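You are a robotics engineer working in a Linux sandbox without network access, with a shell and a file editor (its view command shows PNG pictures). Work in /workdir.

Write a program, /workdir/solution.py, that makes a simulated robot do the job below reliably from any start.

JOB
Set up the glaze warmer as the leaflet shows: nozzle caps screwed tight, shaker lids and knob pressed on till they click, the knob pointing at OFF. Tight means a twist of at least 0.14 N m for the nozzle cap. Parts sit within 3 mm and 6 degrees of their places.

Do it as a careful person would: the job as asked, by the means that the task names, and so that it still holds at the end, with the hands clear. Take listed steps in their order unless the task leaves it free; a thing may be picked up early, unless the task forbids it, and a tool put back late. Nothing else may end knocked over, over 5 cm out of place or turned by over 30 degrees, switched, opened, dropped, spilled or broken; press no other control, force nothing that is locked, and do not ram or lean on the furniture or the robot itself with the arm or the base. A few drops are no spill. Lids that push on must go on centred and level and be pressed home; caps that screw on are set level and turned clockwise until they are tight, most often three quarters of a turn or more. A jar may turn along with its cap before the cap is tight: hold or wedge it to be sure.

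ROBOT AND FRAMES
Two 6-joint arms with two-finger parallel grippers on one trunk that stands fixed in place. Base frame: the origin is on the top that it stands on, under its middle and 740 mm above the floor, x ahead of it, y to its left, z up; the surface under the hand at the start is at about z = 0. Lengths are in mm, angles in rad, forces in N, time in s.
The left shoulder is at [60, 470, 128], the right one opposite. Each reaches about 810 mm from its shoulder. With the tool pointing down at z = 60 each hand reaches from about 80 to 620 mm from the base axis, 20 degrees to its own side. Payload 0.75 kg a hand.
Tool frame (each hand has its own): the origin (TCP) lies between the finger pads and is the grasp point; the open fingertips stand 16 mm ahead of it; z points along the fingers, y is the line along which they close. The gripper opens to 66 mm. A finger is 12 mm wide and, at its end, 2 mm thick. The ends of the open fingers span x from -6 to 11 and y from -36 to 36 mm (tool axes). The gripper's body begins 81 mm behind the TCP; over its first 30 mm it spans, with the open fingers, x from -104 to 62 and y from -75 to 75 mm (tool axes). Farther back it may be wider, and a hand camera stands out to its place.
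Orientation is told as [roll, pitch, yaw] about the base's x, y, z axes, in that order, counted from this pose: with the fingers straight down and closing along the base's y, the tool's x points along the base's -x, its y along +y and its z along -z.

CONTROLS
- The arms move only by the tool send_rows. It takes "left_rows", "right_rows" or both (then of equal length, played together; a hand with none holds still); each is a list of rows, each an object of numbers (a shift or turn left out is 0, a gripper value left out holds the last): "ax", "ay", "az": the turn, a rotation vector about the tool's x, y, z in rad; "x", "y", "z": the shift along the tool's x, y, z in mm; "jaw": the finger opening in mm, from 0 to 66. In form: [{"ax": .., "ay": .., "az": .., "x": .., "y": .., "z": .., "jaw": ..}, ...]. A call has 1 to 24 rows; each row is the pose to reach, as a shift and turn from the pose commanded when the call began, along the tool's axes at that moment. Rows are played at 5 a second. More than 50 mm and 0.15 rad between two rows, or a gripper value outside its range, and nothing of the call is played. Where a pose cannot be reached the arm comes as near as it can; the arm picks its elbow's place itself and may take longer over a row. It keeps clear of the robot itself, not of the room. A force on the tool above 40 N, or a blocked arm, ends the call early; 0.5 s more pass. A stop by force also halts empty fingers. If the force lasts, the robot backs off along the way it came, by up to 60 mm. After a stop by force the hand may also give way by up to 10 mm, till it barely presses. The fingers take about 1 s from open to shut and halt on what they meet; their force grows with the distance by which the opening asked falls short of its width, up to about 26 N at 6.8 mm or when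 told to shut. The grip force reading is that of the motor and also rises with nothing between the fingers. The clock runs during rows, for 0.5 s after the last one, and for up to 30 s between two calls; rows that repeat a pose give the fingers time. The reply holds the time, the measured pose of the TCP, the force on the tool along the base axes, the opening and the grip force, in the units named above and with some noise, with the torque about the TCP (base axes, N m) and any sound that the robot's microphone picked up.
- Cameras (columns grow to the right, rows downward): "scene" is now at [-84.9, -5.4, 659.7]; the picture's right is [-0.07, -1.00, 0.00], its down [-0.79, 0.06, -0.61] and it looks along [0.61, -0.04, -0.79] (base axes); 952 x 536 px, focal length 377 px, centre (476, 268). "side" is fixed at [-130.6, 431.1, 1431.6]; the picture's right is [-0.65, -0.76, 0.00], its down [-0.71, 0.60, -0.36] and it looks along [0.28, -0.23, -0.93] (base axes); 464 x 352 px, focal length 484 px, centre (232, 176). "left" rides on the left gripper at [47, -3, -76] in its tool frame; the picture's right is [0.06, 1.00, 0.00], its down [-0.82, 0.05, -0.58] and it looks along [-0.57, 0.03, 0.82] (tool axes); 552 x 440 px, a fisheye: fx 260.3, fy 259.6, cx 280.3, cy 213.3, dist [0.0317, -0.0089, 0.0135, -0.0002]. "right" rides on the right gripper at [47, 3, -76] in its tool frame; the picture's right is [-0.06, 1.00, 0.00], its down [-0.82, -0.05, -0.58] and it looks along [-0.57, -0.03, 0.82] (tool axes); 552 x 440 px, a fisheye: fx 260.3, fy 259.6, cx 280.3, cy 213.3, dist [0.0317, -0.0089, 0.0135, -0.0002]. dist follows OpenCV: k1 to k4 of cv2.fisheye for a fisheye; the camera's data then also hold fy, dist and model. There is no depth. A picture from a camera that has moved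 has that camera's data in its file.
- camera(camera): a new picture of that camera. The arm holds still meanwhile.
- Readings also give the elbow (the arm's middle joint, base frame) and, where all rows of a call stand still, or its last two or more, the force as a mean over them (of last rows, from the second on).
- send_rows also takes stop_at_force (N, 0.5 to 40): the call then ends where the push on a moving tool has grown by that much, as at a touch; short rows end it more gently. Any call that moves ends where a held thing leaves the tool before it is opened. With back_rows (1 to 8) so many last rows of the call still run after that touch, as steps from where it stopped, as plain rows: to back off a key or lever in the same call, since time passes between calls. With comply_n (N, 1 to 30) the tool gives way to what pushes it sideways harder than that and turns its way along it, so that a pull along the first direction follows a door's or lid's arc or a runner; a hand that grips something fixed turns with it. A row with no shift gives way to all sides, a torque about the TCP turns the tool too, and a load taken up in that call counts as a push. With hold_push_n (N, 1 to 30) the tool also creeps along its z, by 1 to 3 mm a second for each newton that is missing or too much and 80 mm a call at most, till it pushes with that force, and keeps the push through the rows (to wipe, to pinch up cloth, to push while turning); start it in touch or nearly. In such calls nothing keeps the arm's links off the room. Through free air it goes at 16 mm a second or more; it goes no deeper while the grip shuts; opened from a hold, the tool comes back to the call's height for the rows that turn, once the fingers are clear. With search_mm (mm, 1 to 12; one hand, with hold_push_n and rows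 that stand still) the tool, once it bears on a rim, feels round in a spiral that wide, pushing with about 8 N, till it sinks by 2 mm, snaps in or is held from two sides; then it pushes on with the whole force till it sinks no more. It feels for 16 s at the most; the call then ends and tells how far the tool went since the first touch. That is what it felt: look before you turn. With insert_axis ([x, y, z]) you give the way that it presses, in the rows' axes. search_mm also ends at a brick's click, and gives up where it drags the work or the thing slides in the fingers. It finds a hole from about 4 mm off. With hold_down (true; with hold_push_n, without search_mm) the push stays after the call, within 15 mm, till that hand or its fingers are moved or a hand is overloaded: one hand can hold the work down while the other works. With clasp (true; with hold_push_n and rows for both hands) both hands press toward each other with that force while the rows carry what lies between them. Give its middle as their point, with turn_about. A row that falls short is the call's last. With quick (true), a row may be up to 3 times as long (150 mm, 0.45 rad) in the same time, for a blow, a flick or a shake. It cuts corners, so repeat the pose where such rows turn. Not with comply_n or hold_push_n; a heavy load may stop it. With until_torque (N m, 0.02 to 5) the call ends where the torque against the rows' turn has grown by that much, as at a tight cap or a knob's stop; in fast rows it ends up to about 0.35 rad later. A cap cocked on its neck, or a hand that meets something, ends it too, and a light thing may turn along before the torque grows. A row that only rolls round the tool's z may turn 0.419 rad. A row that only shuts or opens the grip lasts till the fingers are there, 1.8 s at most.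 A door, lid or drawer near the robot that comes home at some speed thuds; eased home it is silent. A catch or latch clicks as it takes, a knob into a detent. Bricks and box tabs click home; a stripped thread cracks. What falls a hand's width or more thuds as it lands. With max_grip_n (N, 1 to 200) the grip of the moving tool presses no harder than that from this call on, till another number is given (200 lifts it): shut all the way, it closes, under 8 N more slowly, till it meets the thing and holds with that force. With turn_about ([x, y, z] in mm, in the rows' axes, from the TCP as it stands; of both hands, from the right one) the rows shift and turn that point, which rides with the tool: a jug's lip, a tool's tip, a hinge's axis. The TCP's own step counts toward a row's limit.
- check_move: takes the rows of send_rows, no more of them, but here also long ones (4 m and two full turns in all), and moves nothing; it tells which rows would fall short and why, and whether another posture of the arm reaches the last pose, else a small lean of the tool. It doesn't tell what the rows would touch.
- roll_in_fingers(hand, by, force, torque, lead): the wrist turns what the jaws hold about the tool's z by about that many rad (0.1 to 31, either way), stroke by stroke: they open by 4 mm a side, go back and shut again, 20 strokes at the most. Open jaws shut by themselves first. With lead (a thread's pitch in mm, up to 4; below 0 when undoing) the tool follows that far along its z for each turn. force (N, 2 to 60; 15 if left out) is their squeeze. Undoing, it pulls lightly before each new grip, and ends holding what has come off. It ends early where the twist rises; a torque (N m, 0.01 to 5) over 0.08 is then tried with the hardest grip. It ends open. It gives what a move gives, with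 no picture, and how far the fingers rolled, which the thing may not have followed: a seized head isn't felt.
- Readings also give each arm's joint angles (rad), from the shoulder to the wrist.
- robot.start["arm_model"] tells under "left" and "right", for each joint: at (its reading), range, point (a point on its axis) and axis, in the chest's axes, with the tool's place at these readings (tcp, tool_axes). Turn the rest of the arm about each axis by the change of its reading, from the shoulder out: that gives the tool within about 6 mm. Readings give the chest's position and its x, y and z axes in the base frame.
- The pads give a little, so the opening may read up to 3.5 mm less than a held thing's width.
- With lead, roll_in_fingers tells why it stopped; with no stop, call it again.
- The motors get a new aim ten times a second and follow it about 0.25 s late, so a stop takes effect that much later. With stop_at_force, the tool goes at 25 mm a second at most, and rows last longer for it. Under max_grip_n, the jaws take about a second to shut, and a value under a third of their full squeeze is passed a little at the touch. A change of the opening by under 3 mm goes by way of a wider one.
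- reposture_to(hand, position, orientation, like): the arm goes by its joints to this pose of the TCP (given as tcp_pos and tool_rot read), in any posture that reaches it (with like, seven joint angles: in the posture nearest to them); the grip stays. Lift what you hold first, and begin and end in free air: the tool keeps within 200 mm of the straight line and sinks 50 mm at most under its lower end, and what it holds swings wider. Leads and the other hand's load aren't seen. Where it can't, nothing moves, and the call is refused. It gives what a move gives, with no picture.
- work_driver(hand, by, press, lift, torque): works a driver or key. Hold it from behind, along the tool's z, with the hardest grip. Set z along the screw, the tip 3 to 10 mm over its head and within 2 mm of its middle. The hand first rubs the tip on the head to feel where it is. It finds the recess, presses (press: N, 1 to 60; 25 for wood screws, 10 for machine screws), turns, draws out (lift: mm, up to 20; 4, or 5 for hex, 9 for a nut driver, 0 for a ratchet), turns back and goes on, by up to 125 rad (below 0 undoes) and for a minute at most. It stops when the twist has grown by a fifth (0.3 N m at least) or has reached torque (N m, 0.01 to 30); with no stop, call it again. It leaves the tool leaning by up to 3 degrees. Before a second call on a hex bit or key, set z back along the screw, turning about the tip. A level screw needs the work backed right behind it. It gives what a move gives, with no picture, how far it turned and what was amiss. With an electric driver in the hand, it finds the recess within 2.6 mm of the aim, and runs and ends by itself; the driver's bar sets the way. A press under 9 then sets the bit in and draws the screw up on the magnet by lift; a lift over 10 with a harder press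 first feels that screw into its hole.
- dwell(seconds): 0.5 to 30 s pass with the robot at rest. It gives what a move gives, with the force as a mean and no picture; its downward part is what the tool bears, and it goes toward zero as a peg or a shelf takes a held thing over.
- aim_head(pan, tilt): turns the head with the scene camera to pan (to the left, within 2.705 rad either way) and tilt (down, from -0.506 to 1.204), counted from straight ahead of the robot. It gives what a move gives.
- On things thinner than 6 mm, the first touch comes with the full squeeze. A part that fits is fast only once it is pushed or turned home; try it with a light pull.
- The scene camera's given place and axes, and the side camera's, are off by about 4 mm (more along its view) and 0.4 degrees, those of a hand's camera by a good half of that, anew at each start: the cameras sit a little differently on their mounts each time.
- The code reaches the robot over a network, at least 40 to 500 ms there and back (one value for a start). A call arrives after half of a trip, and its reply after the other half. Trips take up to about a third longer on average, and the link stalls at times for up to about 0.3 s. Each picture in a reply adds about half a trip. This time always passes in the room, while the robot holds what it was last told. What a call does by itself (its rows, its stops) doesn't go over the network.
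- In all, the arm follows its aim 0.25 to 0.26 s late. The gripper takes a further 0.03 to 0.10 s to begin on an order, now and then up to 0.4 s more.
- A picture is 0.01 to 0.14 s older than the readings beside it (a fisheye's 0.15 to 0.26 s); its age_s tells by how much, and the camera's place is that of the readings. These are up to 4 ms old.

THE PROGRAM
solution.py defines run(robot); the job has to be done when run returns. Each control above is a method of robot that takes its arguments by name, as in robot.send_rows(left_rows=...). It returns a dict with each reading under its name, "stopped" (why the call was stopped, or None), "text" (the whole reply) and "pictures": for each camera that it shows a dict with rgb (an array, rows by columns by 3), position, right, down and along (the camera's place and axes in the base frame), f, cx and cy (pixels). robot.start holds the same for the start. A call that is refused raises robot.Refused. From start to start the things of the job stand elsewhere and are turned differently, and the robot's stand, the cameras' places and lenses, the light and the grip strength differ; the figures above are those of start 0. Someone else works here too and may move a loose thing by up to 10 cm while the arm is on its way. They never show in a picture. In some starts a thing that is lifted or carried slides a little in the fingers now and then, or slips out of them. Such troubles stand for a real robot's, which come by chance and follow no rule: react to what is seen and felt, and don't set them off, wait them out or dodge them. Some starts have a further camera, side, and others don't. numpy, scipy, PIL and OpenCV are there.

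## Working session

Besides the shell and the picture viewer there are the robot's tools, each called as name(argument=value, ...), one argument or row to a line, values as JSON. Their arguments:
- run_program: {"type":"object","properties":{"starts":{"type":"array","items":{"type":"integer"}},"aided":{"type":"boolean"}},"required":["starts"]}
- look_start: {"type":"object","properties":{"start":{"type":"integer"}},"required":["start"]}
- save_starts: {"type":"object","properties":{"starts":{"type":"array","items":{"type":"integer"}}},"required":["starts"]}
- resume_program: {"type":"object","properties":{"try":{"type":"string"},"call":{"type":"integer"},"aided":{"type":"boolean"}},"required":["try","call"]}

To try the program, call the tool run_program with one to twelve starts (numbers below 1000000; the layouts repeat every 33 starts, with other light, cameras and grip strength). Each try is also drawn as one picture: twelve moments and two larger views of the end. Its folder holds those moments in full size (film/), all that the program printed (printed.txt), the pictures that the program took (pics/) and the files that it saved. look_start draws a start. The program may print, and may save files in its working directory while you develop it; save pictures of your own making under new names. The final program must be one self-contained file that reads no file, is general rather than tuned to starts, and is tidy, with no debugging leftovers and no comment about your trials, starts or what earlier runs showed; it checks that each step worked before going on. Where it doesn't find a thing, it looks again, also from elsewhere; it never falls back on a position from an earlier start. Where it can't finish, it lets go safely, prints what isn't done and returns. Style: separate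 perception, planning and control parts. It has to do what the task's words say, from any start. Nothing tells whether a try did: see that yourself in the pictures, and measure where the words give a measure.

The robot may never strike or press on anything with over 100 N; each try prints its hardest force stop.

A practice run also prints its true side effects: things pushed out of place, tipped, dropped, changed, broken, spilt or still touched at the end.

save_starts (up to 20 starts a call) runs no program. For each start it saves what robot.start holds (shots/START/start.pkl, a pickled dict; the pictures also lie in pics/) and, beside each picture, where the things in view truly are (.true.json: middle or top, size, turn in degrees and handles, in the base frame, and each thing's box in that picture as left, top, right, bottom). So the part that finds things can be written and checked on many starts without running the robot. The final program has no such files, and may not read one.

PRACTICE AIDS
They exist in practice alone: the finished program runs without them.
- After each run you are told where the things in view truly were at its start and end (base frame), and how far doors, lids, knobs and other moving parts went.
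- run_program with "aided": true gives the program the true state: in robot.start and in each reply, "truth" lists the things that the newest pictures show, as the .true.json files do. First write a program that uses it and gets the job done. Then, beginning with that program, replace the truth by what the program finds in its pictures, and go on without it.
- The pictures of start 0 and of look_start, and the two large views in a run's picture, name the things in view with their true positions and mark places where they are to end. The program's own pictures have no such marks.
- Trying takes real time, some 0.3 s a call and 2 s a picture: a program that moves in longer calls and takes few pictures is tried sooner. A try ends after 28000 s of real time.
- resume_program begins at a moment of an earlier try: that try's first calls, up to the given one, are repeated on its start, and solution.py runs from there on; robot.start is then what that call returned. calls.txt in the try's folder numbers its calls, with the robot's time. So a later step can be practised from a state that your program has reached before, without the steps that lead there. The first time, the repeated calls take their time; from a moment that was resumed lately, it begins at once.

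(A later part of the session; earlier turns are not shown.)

run_program(
  starts=[8,13,21,4],
  aided=true,
)

```text
start 8: the program ran to its end; ended at 367 s after 234 calls; force stops 3, the hardest at 43 N; side effects: warmer board is still touched; picture: runs/005_start8/film.png
truly, at the start (base frame, mm): water insert middle [432.0, 357.0, 55.0], turned 93.0 degrees; well plate middle [320.0, 315.0, 31.0], turned -90.0 degrees; chocolate glaze bottle middle [409.0, 205.0, 71.0], turned 74.0 degrees; strawberry glaze bottle middle [142.0, 218.0, 59.0], turned 52.0 degrees; pandan glaze bottle middle [136.0, 324.0, 59.0], turned -160.0 degrees; red sugar shaker middle [149.0, -205.0, 30.0], turned 130.0 degrees; yellow sugar shaker middle [232.0, -262.0, 42.0], turned 174.0 degrees; blue sugar shaker middle [236.0, -335.0, 42.0], turned 164.0 degrees; dial thermometer middle [491.0, -288.0, 10.0], turned 154.0 degrees; nozzle cap middle [366.0, -172.0, 33.0], turned -180.0 degrees; nozzle cap middle [375.0, -253.0, 33.0], turned -90.0 degrees; nozzle cap middle [392.0, -318.0, 33.0], turned 164.0 degrees; shaker lid middle [297.0, -175.0, 20.0], turned -90.0 degrees; shaker lid middle [297.0, -253.0, 20.0], turned -90.0 degrees; shaker lid middle [323.0, -347.0, 20.0], turned 39.0 degrees; heat knob middle [454.0, -105.0, 23.0], turned 96.0 degrees
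truly, at the end (base frame, mm): water insert middle [297.0, 68.0, 105.0], turned 90.0 degrees; well plate middle [296.0, 79.0, 104.0], turned -90.0 degrees; chocolate glaze bottle middle [389.0, 242.0, 71.0], turned 74.0 degrees; strawberry glaze bottle middle [125.0, 223.0, 59.0], turned 72.0 degrees; pandan glaze bottle middle [125.0, 327.0, 59.0], turned -163.0 degrees; red sugar shaker middle [129.0, -200.0, 30.0], turned 147.0 degrees; yellow sugar shaker middle [211.0, -224.0, 42.0], turned 174.0 degrees; blue sugar shaker middle [215.0, -297.0, 42.0], turned 164.0 degrees; dial thermometer middle [482.0, -22.0, 10.0], turned 11.0 degrees; nozzle cap middle [359.0, -119.0, 33.0], turned -178.0 degrees; nozzle cap middle [354.0, -216.0, 33.0], turned -90.0 degrees; nozzle cap middle [371.0, -281.0, 33.0], turned 164.0 degrees; shaker lid middle [276.0, -137.0, 20.0], turned -90.0 degrees; shaker lid middle [276.0, -215.0, 20.0], turned -90.0 degrees; shaker lid middle [302.0, -309.0, 20.0], turned 38.0 degrees; heat knob middle [433.0, -69.0, 23.0], turned 99.0 degrees
stopped in row 3 (left hand): the force on the tool passed its limit at 40 N (the readings are from after the stop); the commanded pose is now the measured one
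stopped in row 4 (right hand): the force on the tool passed its limit at 43 N (the readings are from after the stop); the commanded pose is now the measured one
               ~~~~~~~~~~~^^
  File "solution.py", line 2107, in run
    self.recover()
    ~~~~~~~~~~~~^^
  File "solution.py", line 2095, in recover
    self.let_go(hand, hand.tool @ hand.hold)
    ~~~~~~~~~~~^^^^^^^^^^^^^^^^^^^^^^^^^^^^^
  File "solution.py", line 2022, in let_go
    self.slide(hand, hand.tool @ pose(position=(0, 0, -55)), speed=20)
    ~~~~~~~~~~^^^^^^^^^^^^^^^^^^^^^^^^^^^^^^^^^^^^^^^^^^^^^^^^^^^^^^^^
  File "solution.py", line 1950, in slide
    return self.drives.arms[hand].move(straight(hand, hand.tool, tool)[1:], **options)
           ~~~~~~~~~~~~~~~~~~~~~~~~~~~^^^^^^^^^^^^^^^^^^^^^^^^^^^^^^^^^^^^^^^^^^^^^^^^
  File "solution.py", line 1837, in move
    raise Setback(reply["stopped"])
<run_path>.Setback: stopped in row 5 (right hand): the force on the tool passed its limit at 40 N (the readings are from after the stop); the commanded pose is now the measured one

real 731 waiting 639 calls 234 pics 59 clock 367.4

start 13: the program ran to its end; ended at 389 s after 252 calls; force stops 0; side effects: none; picture: runs/005_start13/film.png
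truly, at the start (base frame, mm): water insert middle [493.0, 426.0, 53.0], turned -81.0 degrees; well plate middle [320.0, 365.0, 31.0], turned -90.0 degrees; chocolate glaze bottle middle [142.0, 232.0, 59.0], turned 170.0 degrees; strawberry glaze bottle middle [195.0, 306.0, 71.0], turned -45.0 degrees; pandan glaze bottle middle [119.0, 9.0, 59.0], turned -95.0 degrees; red sugar shaker middle [217.0, -125.0, 42.0], turned -90.0 degrees; yellow sugar shaker middle [121.0, -233.0, 20.0], turned -90.0 degrees; blue sugar shaker middle [125.0, -330.0, 20.0], turned 93.0 degrees; dial thermometer middle [245.0, -323.0, 22.0], turned -109.0 degrees; nozzle cap middle [403.0, -153.0, 33.0], turned 88.0 degrees; nozzle cap middle [375.0, -203.0, 33.0], turned -90.0 degrees; nozzle cap middle [341.0, -271.0, 33.0], turned -99.0 degrees; shaker lid middle [308.0, -100.0, 20.0], turned -123.0 degrees; shaker lid middle [297.0, -203.0, 20.0], turned -90.0 degrees; shaker lid middle [278.0, -263.0, 20.0], turned -8.0 degrees; heat knob middle [493.0, -179.0, 17.0], turned 113.0 degrees
truly, at the end (base frame, mm): water insert middle [316.0, 79.0, 77.0], turned -90.0 degrees; well plate middle [316.0, 78.0, 97.0], turned -90.0 degrees; chocolate glaze bottle middle [142.0, 232.0, 59.0], turned 170.0 degrees; strawberry glaze bottle middle [195.0, 306.0, 71.0], turned -45.0 degrees; pandan glaze bottle middle [317.0, 34.0, 97.0], turned -90.0 degrees; red sugar shaker middle [217.0, -125.0, 42.0], turned -90.0 degrees; yellow sugar shaker middle [121.0, -233.0, 20.0], turned -90.0 degrees; blue sugar shaker middle [125.0, -330.0, 20.0], turned 93.0 degrees; dial thermometer middle [317.0, -11.0, 87.0], turned -120.0 degrees; nozzle cap middle [317.0, 34.0, 169.0], turned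 -33.0 degrees; nozzle cap middle [375.0, -203.0, 33.0], turned -90.0 degrees; nozzle cap middle [341.0, -271.0, 33.0], turned -99.0 degrees; shaker lid middle [308.0, -100.0, 20.0], turned -123.0 degrees; shaker lid middle [297.0, -203.0, 20.0], turned -90.0 degrees; shaker lid middle [278.0, -263.0, 20.0], turned -8.0 degrees; heat knob middle [493.0, -179.0, 17.0], turned 113.0 degrees
real 728 waiting 635 calls 252 pics 69 clock 389.2

start 21: the program ran to its end; ended at 440 s after 315 calls; force stops 2, the hardest at 50 N; side effects: none; picture: runs/005_start21/film.png
truly, at the start (base frame, mm): water insert middle [469.0, 420.0, 55.0], turned 128.0 degrees; well plate middle [320.0, 365.0, 31.0], turned -90.0 degrees; chocolate glaze bottle middle [121.0, 195.0, 59.0], turned -61.0 degrees; strawberry glaze bottle middle [141.0, 111.0, 59.0], turned -96.0 degrees; pandan glaze bottle middle [132.0, 277.0, 59.0], turned 156.0 degrees; red sugar shaker middle [217.0, -188.0, 42.0], turned 9.0 degrees; yellow sugar shaker middle [143.0, -231.0, 30.0], turned 35.0 degrees; blue sugar shaker middle [242.0, -332.0, 42.0], turned 84.0 degrees; dial thermometer middle [395.0, -375.0, 10.0], turned 143.0 degrees; nozzle cap middle [375.0, -125.0, 33.0], turned -90.0 degrees; nozzle cap middle [349.0, -209.0, 33.0], turned 179.0 degrees; nozzle cap middle [375.0, -281.0, 33.0], turned -90.0 degrees; shaker lid middle [296.0, -109.0, 20.0], turned -98.0 degrees; shaker lid middle [297.0, -203.0, 20.0], turned -90.0 degrees; shaker lid middle [307.0, -316.0, 20.0], turned 48.0 degrees; heat knob middle [397.0, -37.0, 23.0], turned 180.0 degrees
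truly, at the end (base frame, mm): water insert middle [469.0, 420.0, 55.0], turned 128.0 degrees; well plate middle [320.0, 365.0, 31.0], turned -90.0 degrees; chocolate glaze bottle middle [121.0, 195.0, 59.0], turned -61.0 degrees; strawberry glaze bottle middle [141.0, 111.0, 59.0], turned -96.0 degrees; pandan glaze bottle middle [132.0, 277.0, 59.0], turned 156.0 degrees; red sugar shaker middle [217.0, -188.0, 42.0], turned 9.0 degrees; yellow sugar shaker middle [221.0, 129.0, 73.0], turned 9.0 degrees; blue sugar shaker middle [63.0, 29.0, 20.0], turned -142.0 degrees; dial thermometer middle [395.0, -375.0, 10.0], turned 143.0 degrees; nozzle cap middle [375.0, -125.0, 33.0], turned -90.0 degrees; nozzle cap middle [349.0, -209.0, 33.0], turned 179.0 degrees; nozzle cap middle [375.0, -281.0, 33.0], turned -90.0 degrees; shaker lid middle [231.0, 59.0, 63.0], turned 174.0 degrees; shaker lid middle [214.0, 58.0, 71.0], turned -111.0 degrees; shaker lid middle [224.0, 50.0, 88.0], turned 116.0 degrees; heat knob middle [229.0, -11.0, 57.0], turned -91.0 degrees
stopped in row 4 (right hand): the force on the tool passed its limit at 50 N (the readings are from after the stop); the commanded pose is now the measured one
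the yellow shaker is no longer where it was
the yellow shaker isn't to be seen
stopped in row 4 (right hand): the force on the tool passed its limit at 40 N (the readings are from after the stop); the commanded pose is now the measured one
real 894 waiting 781 calls 315 pics 79 clock 440.1

start 4: the program ran to its end; ended at 22 s after 11 calls; force stops 0; side effects: none; picture: runs/005_start4/film.png
truly, at the start (base frame, mm): water insert middle [488.0, 407.0, 54.0], turned 167.0 degrees; well plate middle [320.0, 365.0, 31.0], turned -90.0 degrees; chocolate glaze bottle middle [143.0, 198.0, 59.0], turned 163.0 degrees; strawberry glaze bottle middle [196.0, 537.0, 59.0], turned 8.0 degrees; pandan glaze bottle middle [185.0, 363.0, 71.0], turned 25.0 degrees; red sugar shaker middle [125.0, -132.0, 30.0], turned 168.0 degrees; yellow sugar shaker middle [182.0, -198.0, 42.0], turned -62.0 degrees; blue sugar shaker middle [185.0, -281.0, 42.0], turned -120.0 degrees; dial thermometer middle [434.0, -327.0, 22.0], turned 94.0 degrees; nozzle cap middle [351.0, -100.0, 33.0], turned -56.0 degrees; nozzle cap middle [387.0, -230.0, 33.0], turned -91.0 degrees; nozzle cap middle [319.0, -373.0, 21.0], turned -161.0 degrees; shaker lid middle [275.0, -129.0, 20.0], turned 10.0 degrees; shaker lid middle [297.0, -203.0, 20.0], turned -90.0 degrees; shaker lid middle [297.0, -281.0, 20.0], turned -90.0 degrees; heat knob middle [443.0, -150.0, 23.0], turned -90.0 degrees
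truly, at the end (base frame, mm): water insert middle [488.0, 407.0, 54.0], turned 167.0 degrees; well plate middle [320.0, 365.0, 31.0], turned -90.0 degrees; chocolate glaze bottle middle [143.0, 198.0, 59.0], turned 163.0 degrees; strawberry glaze bottle middle [196.0, 537.0, 59.0], turned 8.0 degrees; pandan glaze bottle middle [185.0, 363.0, 71.0], turned 25.0 degrees; red sugar shaker middle [125.0, -132.0, 30.0], turned 168.0 degrees; yellow sugar shaker middle [182.0, -198.0, 42.0], turned -62.0 degrees; blue sugar shaker middle [185.0, -281.0, 42.0], turned -120.0 degrees; dial thermometer middle [434.0, -327.0, 22.0], turned 94.0 degrees; nozzle cap middle [351.0, -100.0, 33.0], turned -56.0 degrees; nozzle cap middle [387.0, -230.0, 33.0], turned -91.0 degrees; nozzle cap middle [319.0, -373.0, 21.0], turned -161.0 degrees; shaker lid middle [275.0, -129.0, 20.0], turned 10.0 degrees; shaker lid middle [297.0, -203.0, 20.0], turned -90.0 degrees; shaker lid middle [297.0, -281.0, 20.0], turned -90.0 degrees; heat knob middle [443.0, -150.0, 23.0], turned -90.0 degrees
Traceback (most recent call last):
  File "solution.py", line 2152, in run
    try: DEV.job=Job(Proxy(robot)); DEV.job.run()
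                                    ~~~~~~~~~~~^^
  File "solution.py", line 2098, in run
    self.survey()
    ~~~~~~~~~~~^^
  File "solution.py", line 2175, in survey
    _sv(s)
    ~~~^^^
  File "solution.py", line 1972, in survey
    self.drives.arms[hand].move([self.viewpoint(hand, target, 330)])
    ~~~~~~~~~~~~~~~~~~~~~~~~~~~^^^^^^^^^^^^^^^^^^^^^^^^^^^^^^^^^^^^^
  File "solution.py", line 1837, in move
    raise Setback(reply["stopped"])
<run_path>.Setback: stopped in row 10 (left hand): the arm was blocked (upper arm on something outside); the commanded pose is now the measured one

real 28 waiting 26 calls 11 pics 4 clock 22.3
```

```bash
cd /workdir && grep -v "  mv \|   look\|   load\|   pic\|found" runs/005_start13/notes.txt | cut -c1-330
```

```text
23 69 REPOSTURE 30.900000000000006 [ 29.5  16.3  -2.3 -27.2   4.5  21.4] [  7.0   0.8 -10.6  -5.1  -1.4   6.0]
24 70 REPOSTURE 0.7999999999999972 [ 30.9   3.4   0.8 -22.8  -0.5  21.0] [ 4.7  2.4 -3.6 -3.5 -0.4  6.9]
24 70 PLAN water insert left final cost 1.0 lean 13 0 [492.2 427.5  52.6]
24 70  route left lack -5.0 top 366
31 80  close [ 0.2  0.2  0.0  1.5  0.5 -0.9]
32 82  gap 3.7 3
34 83  route left lack -0.6 top 222
36 88  aim [-0.9 -1.6  0.4  2.2 -2.0  2.2]
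41 93  aim [-0.2  0.2 -0.1  1.0 -0.8 -0.4]
46 98  aim [ 0.2 -0.0 -0.2  1.8 -0.2 -1.0]
51 102  aim [ 0.5  0.3 -0.0 -0.3 -0.1  1.2]
56 107  aim [-0.5 -0.4 -0.2  1.0 -0.8 -1.4]
61 113  peck [ 0.1  0.1  0.0  0.1 -0.3 -0.6] miss [ -0.1  -0.0  -0.2  -0.5  -0.4 -48.7]
62 113  seen [  0.1  -0.1  -0.0   0.3  -0.5 -49.0]
64 116  down [-0.5 -0.6  0.0  1.6 -2.2  0.0]
67 119  SEATED water insert [-2.1 -0.8 -0.8  1.5 -3.7 -1.2]
67 119 PLAN well plate left final cost 0.5 lean 0 0 [316.7 365.9  30.5]
67 119  route left lack -5.0 top 173
72 127  close [ 0.1  0.1  0.4  0.3 -0.2 -0.2]
73 129  gap 4.9 5
75 130  route left lack -3.0 top 182
77 134  aim [ -0.8   0.1  -0.9   2.2   2.1 -33.5]
83 140  aim [ -0.3 -23.5   0.1   3.2  -0.3   0.3]
88 147  aim [ 0.4  1.5 -0.2 -0.1  0.6 -0.7]
93 152  aim [-0.2 -0.3  0.4  0.3  1.0  0.5]
98 156  aim [ 0.1  0.0  0.2  0.5  0.6 -0.5]
103 162  peck [ 0.1 -0.1  0.1  0.1  0.1  2.3] miss [-0.1  0.0  0.0  0.2 -0.2 -3.8]
104 162  seen [-0.4  0.1  0.1  0.2 -0.4 -3.7]
106 164  down [-0.0  0.3  0.1  0.3  0.0 -1.7]
109 168  SEATED well plate [-0.0  0.4  0.1  0.8  0.0  1.4]
109 168 PLAN thermometer right final cost 3.7 lean 33 45 [ 242.7 -321.8   22.3]
109 168  route left lack -5.0 top 369
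110 173  route right lack -5.0 top 370
116 181  close [-0.1  0.3  0.3  0.7 -0.4 -0.0]
117 182  gap 31.4 33
119 183  route right lack -3.0 top 208
121 188  aim [  2.2   1.2   1.5 -10.5   6.4 -16.0]
127 194  aim [ 2.9  0.9  0.1 -1.9  1.9  5.4]
133 201  aim [ 0.0 -0.2  0.3 -0.8 -0.1 -0.9]
138 206  aim [ 0.1 -0.1  0.0 -0.4  1.1 -0.7]
143 210  aim [-0.0 -0.2  0.4 -0.2  0.2  0.7]
144 212  peck [ -1.3   1.0   0.2   1.3   0.4 -15.2] miss [  1.3  -1.2  -0.0  -0.2   1.4 -20.1]
145 212  seen [  0.9  -0.9   0.0  -0.8   1.2 -20.2]
147 214  down [ 2.8  0.3 -0.0 -1.2  2.7  0.9]
150 218  SEATED thermometer [ 0.7  0.7  0.0 -0.2  0.4  1.5]
150 218 PLAN pandan bottle left final cost 0.0 lean 0 0 [113.9   9.9  56.7]
150 218  route right lack -3.0 top 369
151 223  route left lack -5.0 top 377
158 234  close [-0.0 -0.7  0.2  0.1  0.2 -1.7]
159 236  gap 41.6 42
161 237  route left lack -1.4 top 246
163 241  aim [-1.9 -0.8 -0.2  3.6 -3.5  1.0]
169 247  aim [ 0.2  0.0  0.3  2.0 -0.2 -0.2]
174 252  aim [ 0.3 -0.0 -0.4  0.9  0.6 -1.4]
179 256  aim [-0.3 -0.0 -0.0  0.7 -1.3  0.6]
184 261  aim [-0.1 -0.1  0.0  1.0 -0.1  2.0]
189 268  peck [-0.4 -0.0  0.0  0.2 -0.7  1.0] miss [  0.3  -0.0   0.0  -0.6   1.7 -51.5]
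190 268  seen [ -0.3  -0.0   0.0   0.9   0.5 -51.5]
192 270  down [ 8.0  0.3 -0.3 -0.9 12.0 -4.8]
195 274  SEATED pandan bottle [ 0.3  0.3  0.1  0.5  1.2 -3.0]
195 274 PLAN cap of the pandan bottle right [110.0 -80.0   0.0] cost 13.0 lean 0 0 [ 402.4 -152.5   32.8]
195 274  route left lack -3.1 top 369
196 281  route right lack -5.0 top 375
201 288  close [-0.0  0.3 -0.1 -0.5  0.2 -0.2]
202 290  gap 31.0 32.6
204 291  route right lack -3.0 top 121
210 300 PLAN cap of the pandan bottle right final cost 3.4 lean 7 7 [111.8 -82.4  20.9]
210 300  route right lack -5.0 top 86
216 308  close [ 0.1 -0.2 -0.1 -0.6  0.5 -0.9]
217 310  gap 31.8 32.6
219 311  route right lack -3.0 top 205
221 317  aim [ -2.5   4.8   1.0   0.3  -0.6 -10.5]
227 323  aim [ 0.2  0.1 -0.4 -2.1  1.1  0.1]
232 328  aim [ 0.2 -0.3  0.0 -1.1 -0.5  2.1]
234 330  aim [ 0.4 -0.4 -0.0 -0.7  0.3  0.5]
239 335  aim [ 0.1 -0.5 -0.1 -0.2 -0.6  1.0]
244 341  peck [ 0.4 -0.2  0.1 -0.1 -0.1  6.5] miss [ 0.5 -0.4 -0.0 -0.3  0.2 -5.3]
245 341  seen [-0.4  1.0  0.0 -0.1  0.2 -5.7]
247 343  down [-0.6  0.8  0.0 -0.0  0.2 -5.9]
248 382 TEXT roll_in_fingers stopped: the force on the tool changed by as much as was asked; the commanded pose is now the measured one | fingers rolled: 5.236 | strokes: 2
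248 382  EXP roll miss [ -0.1   6.1   0.0   9.9   6.6 -44.5] F [7.4, 19.1, 8.9] T [-0.36, 0.16, 0.0] lead [0.0 0.0 0.0 0.0 0.0 0.0] gap 65.9 0.1
251 384  SEATED cap of the pandan bottle [ 1.0  0.9  0.0 -1.4  0.7 -1.1]
251 384  route right lack -5.0 top 376
252 389 PRINT real 728 waiting 635 calls 252 pics 69 clock 389.2
```

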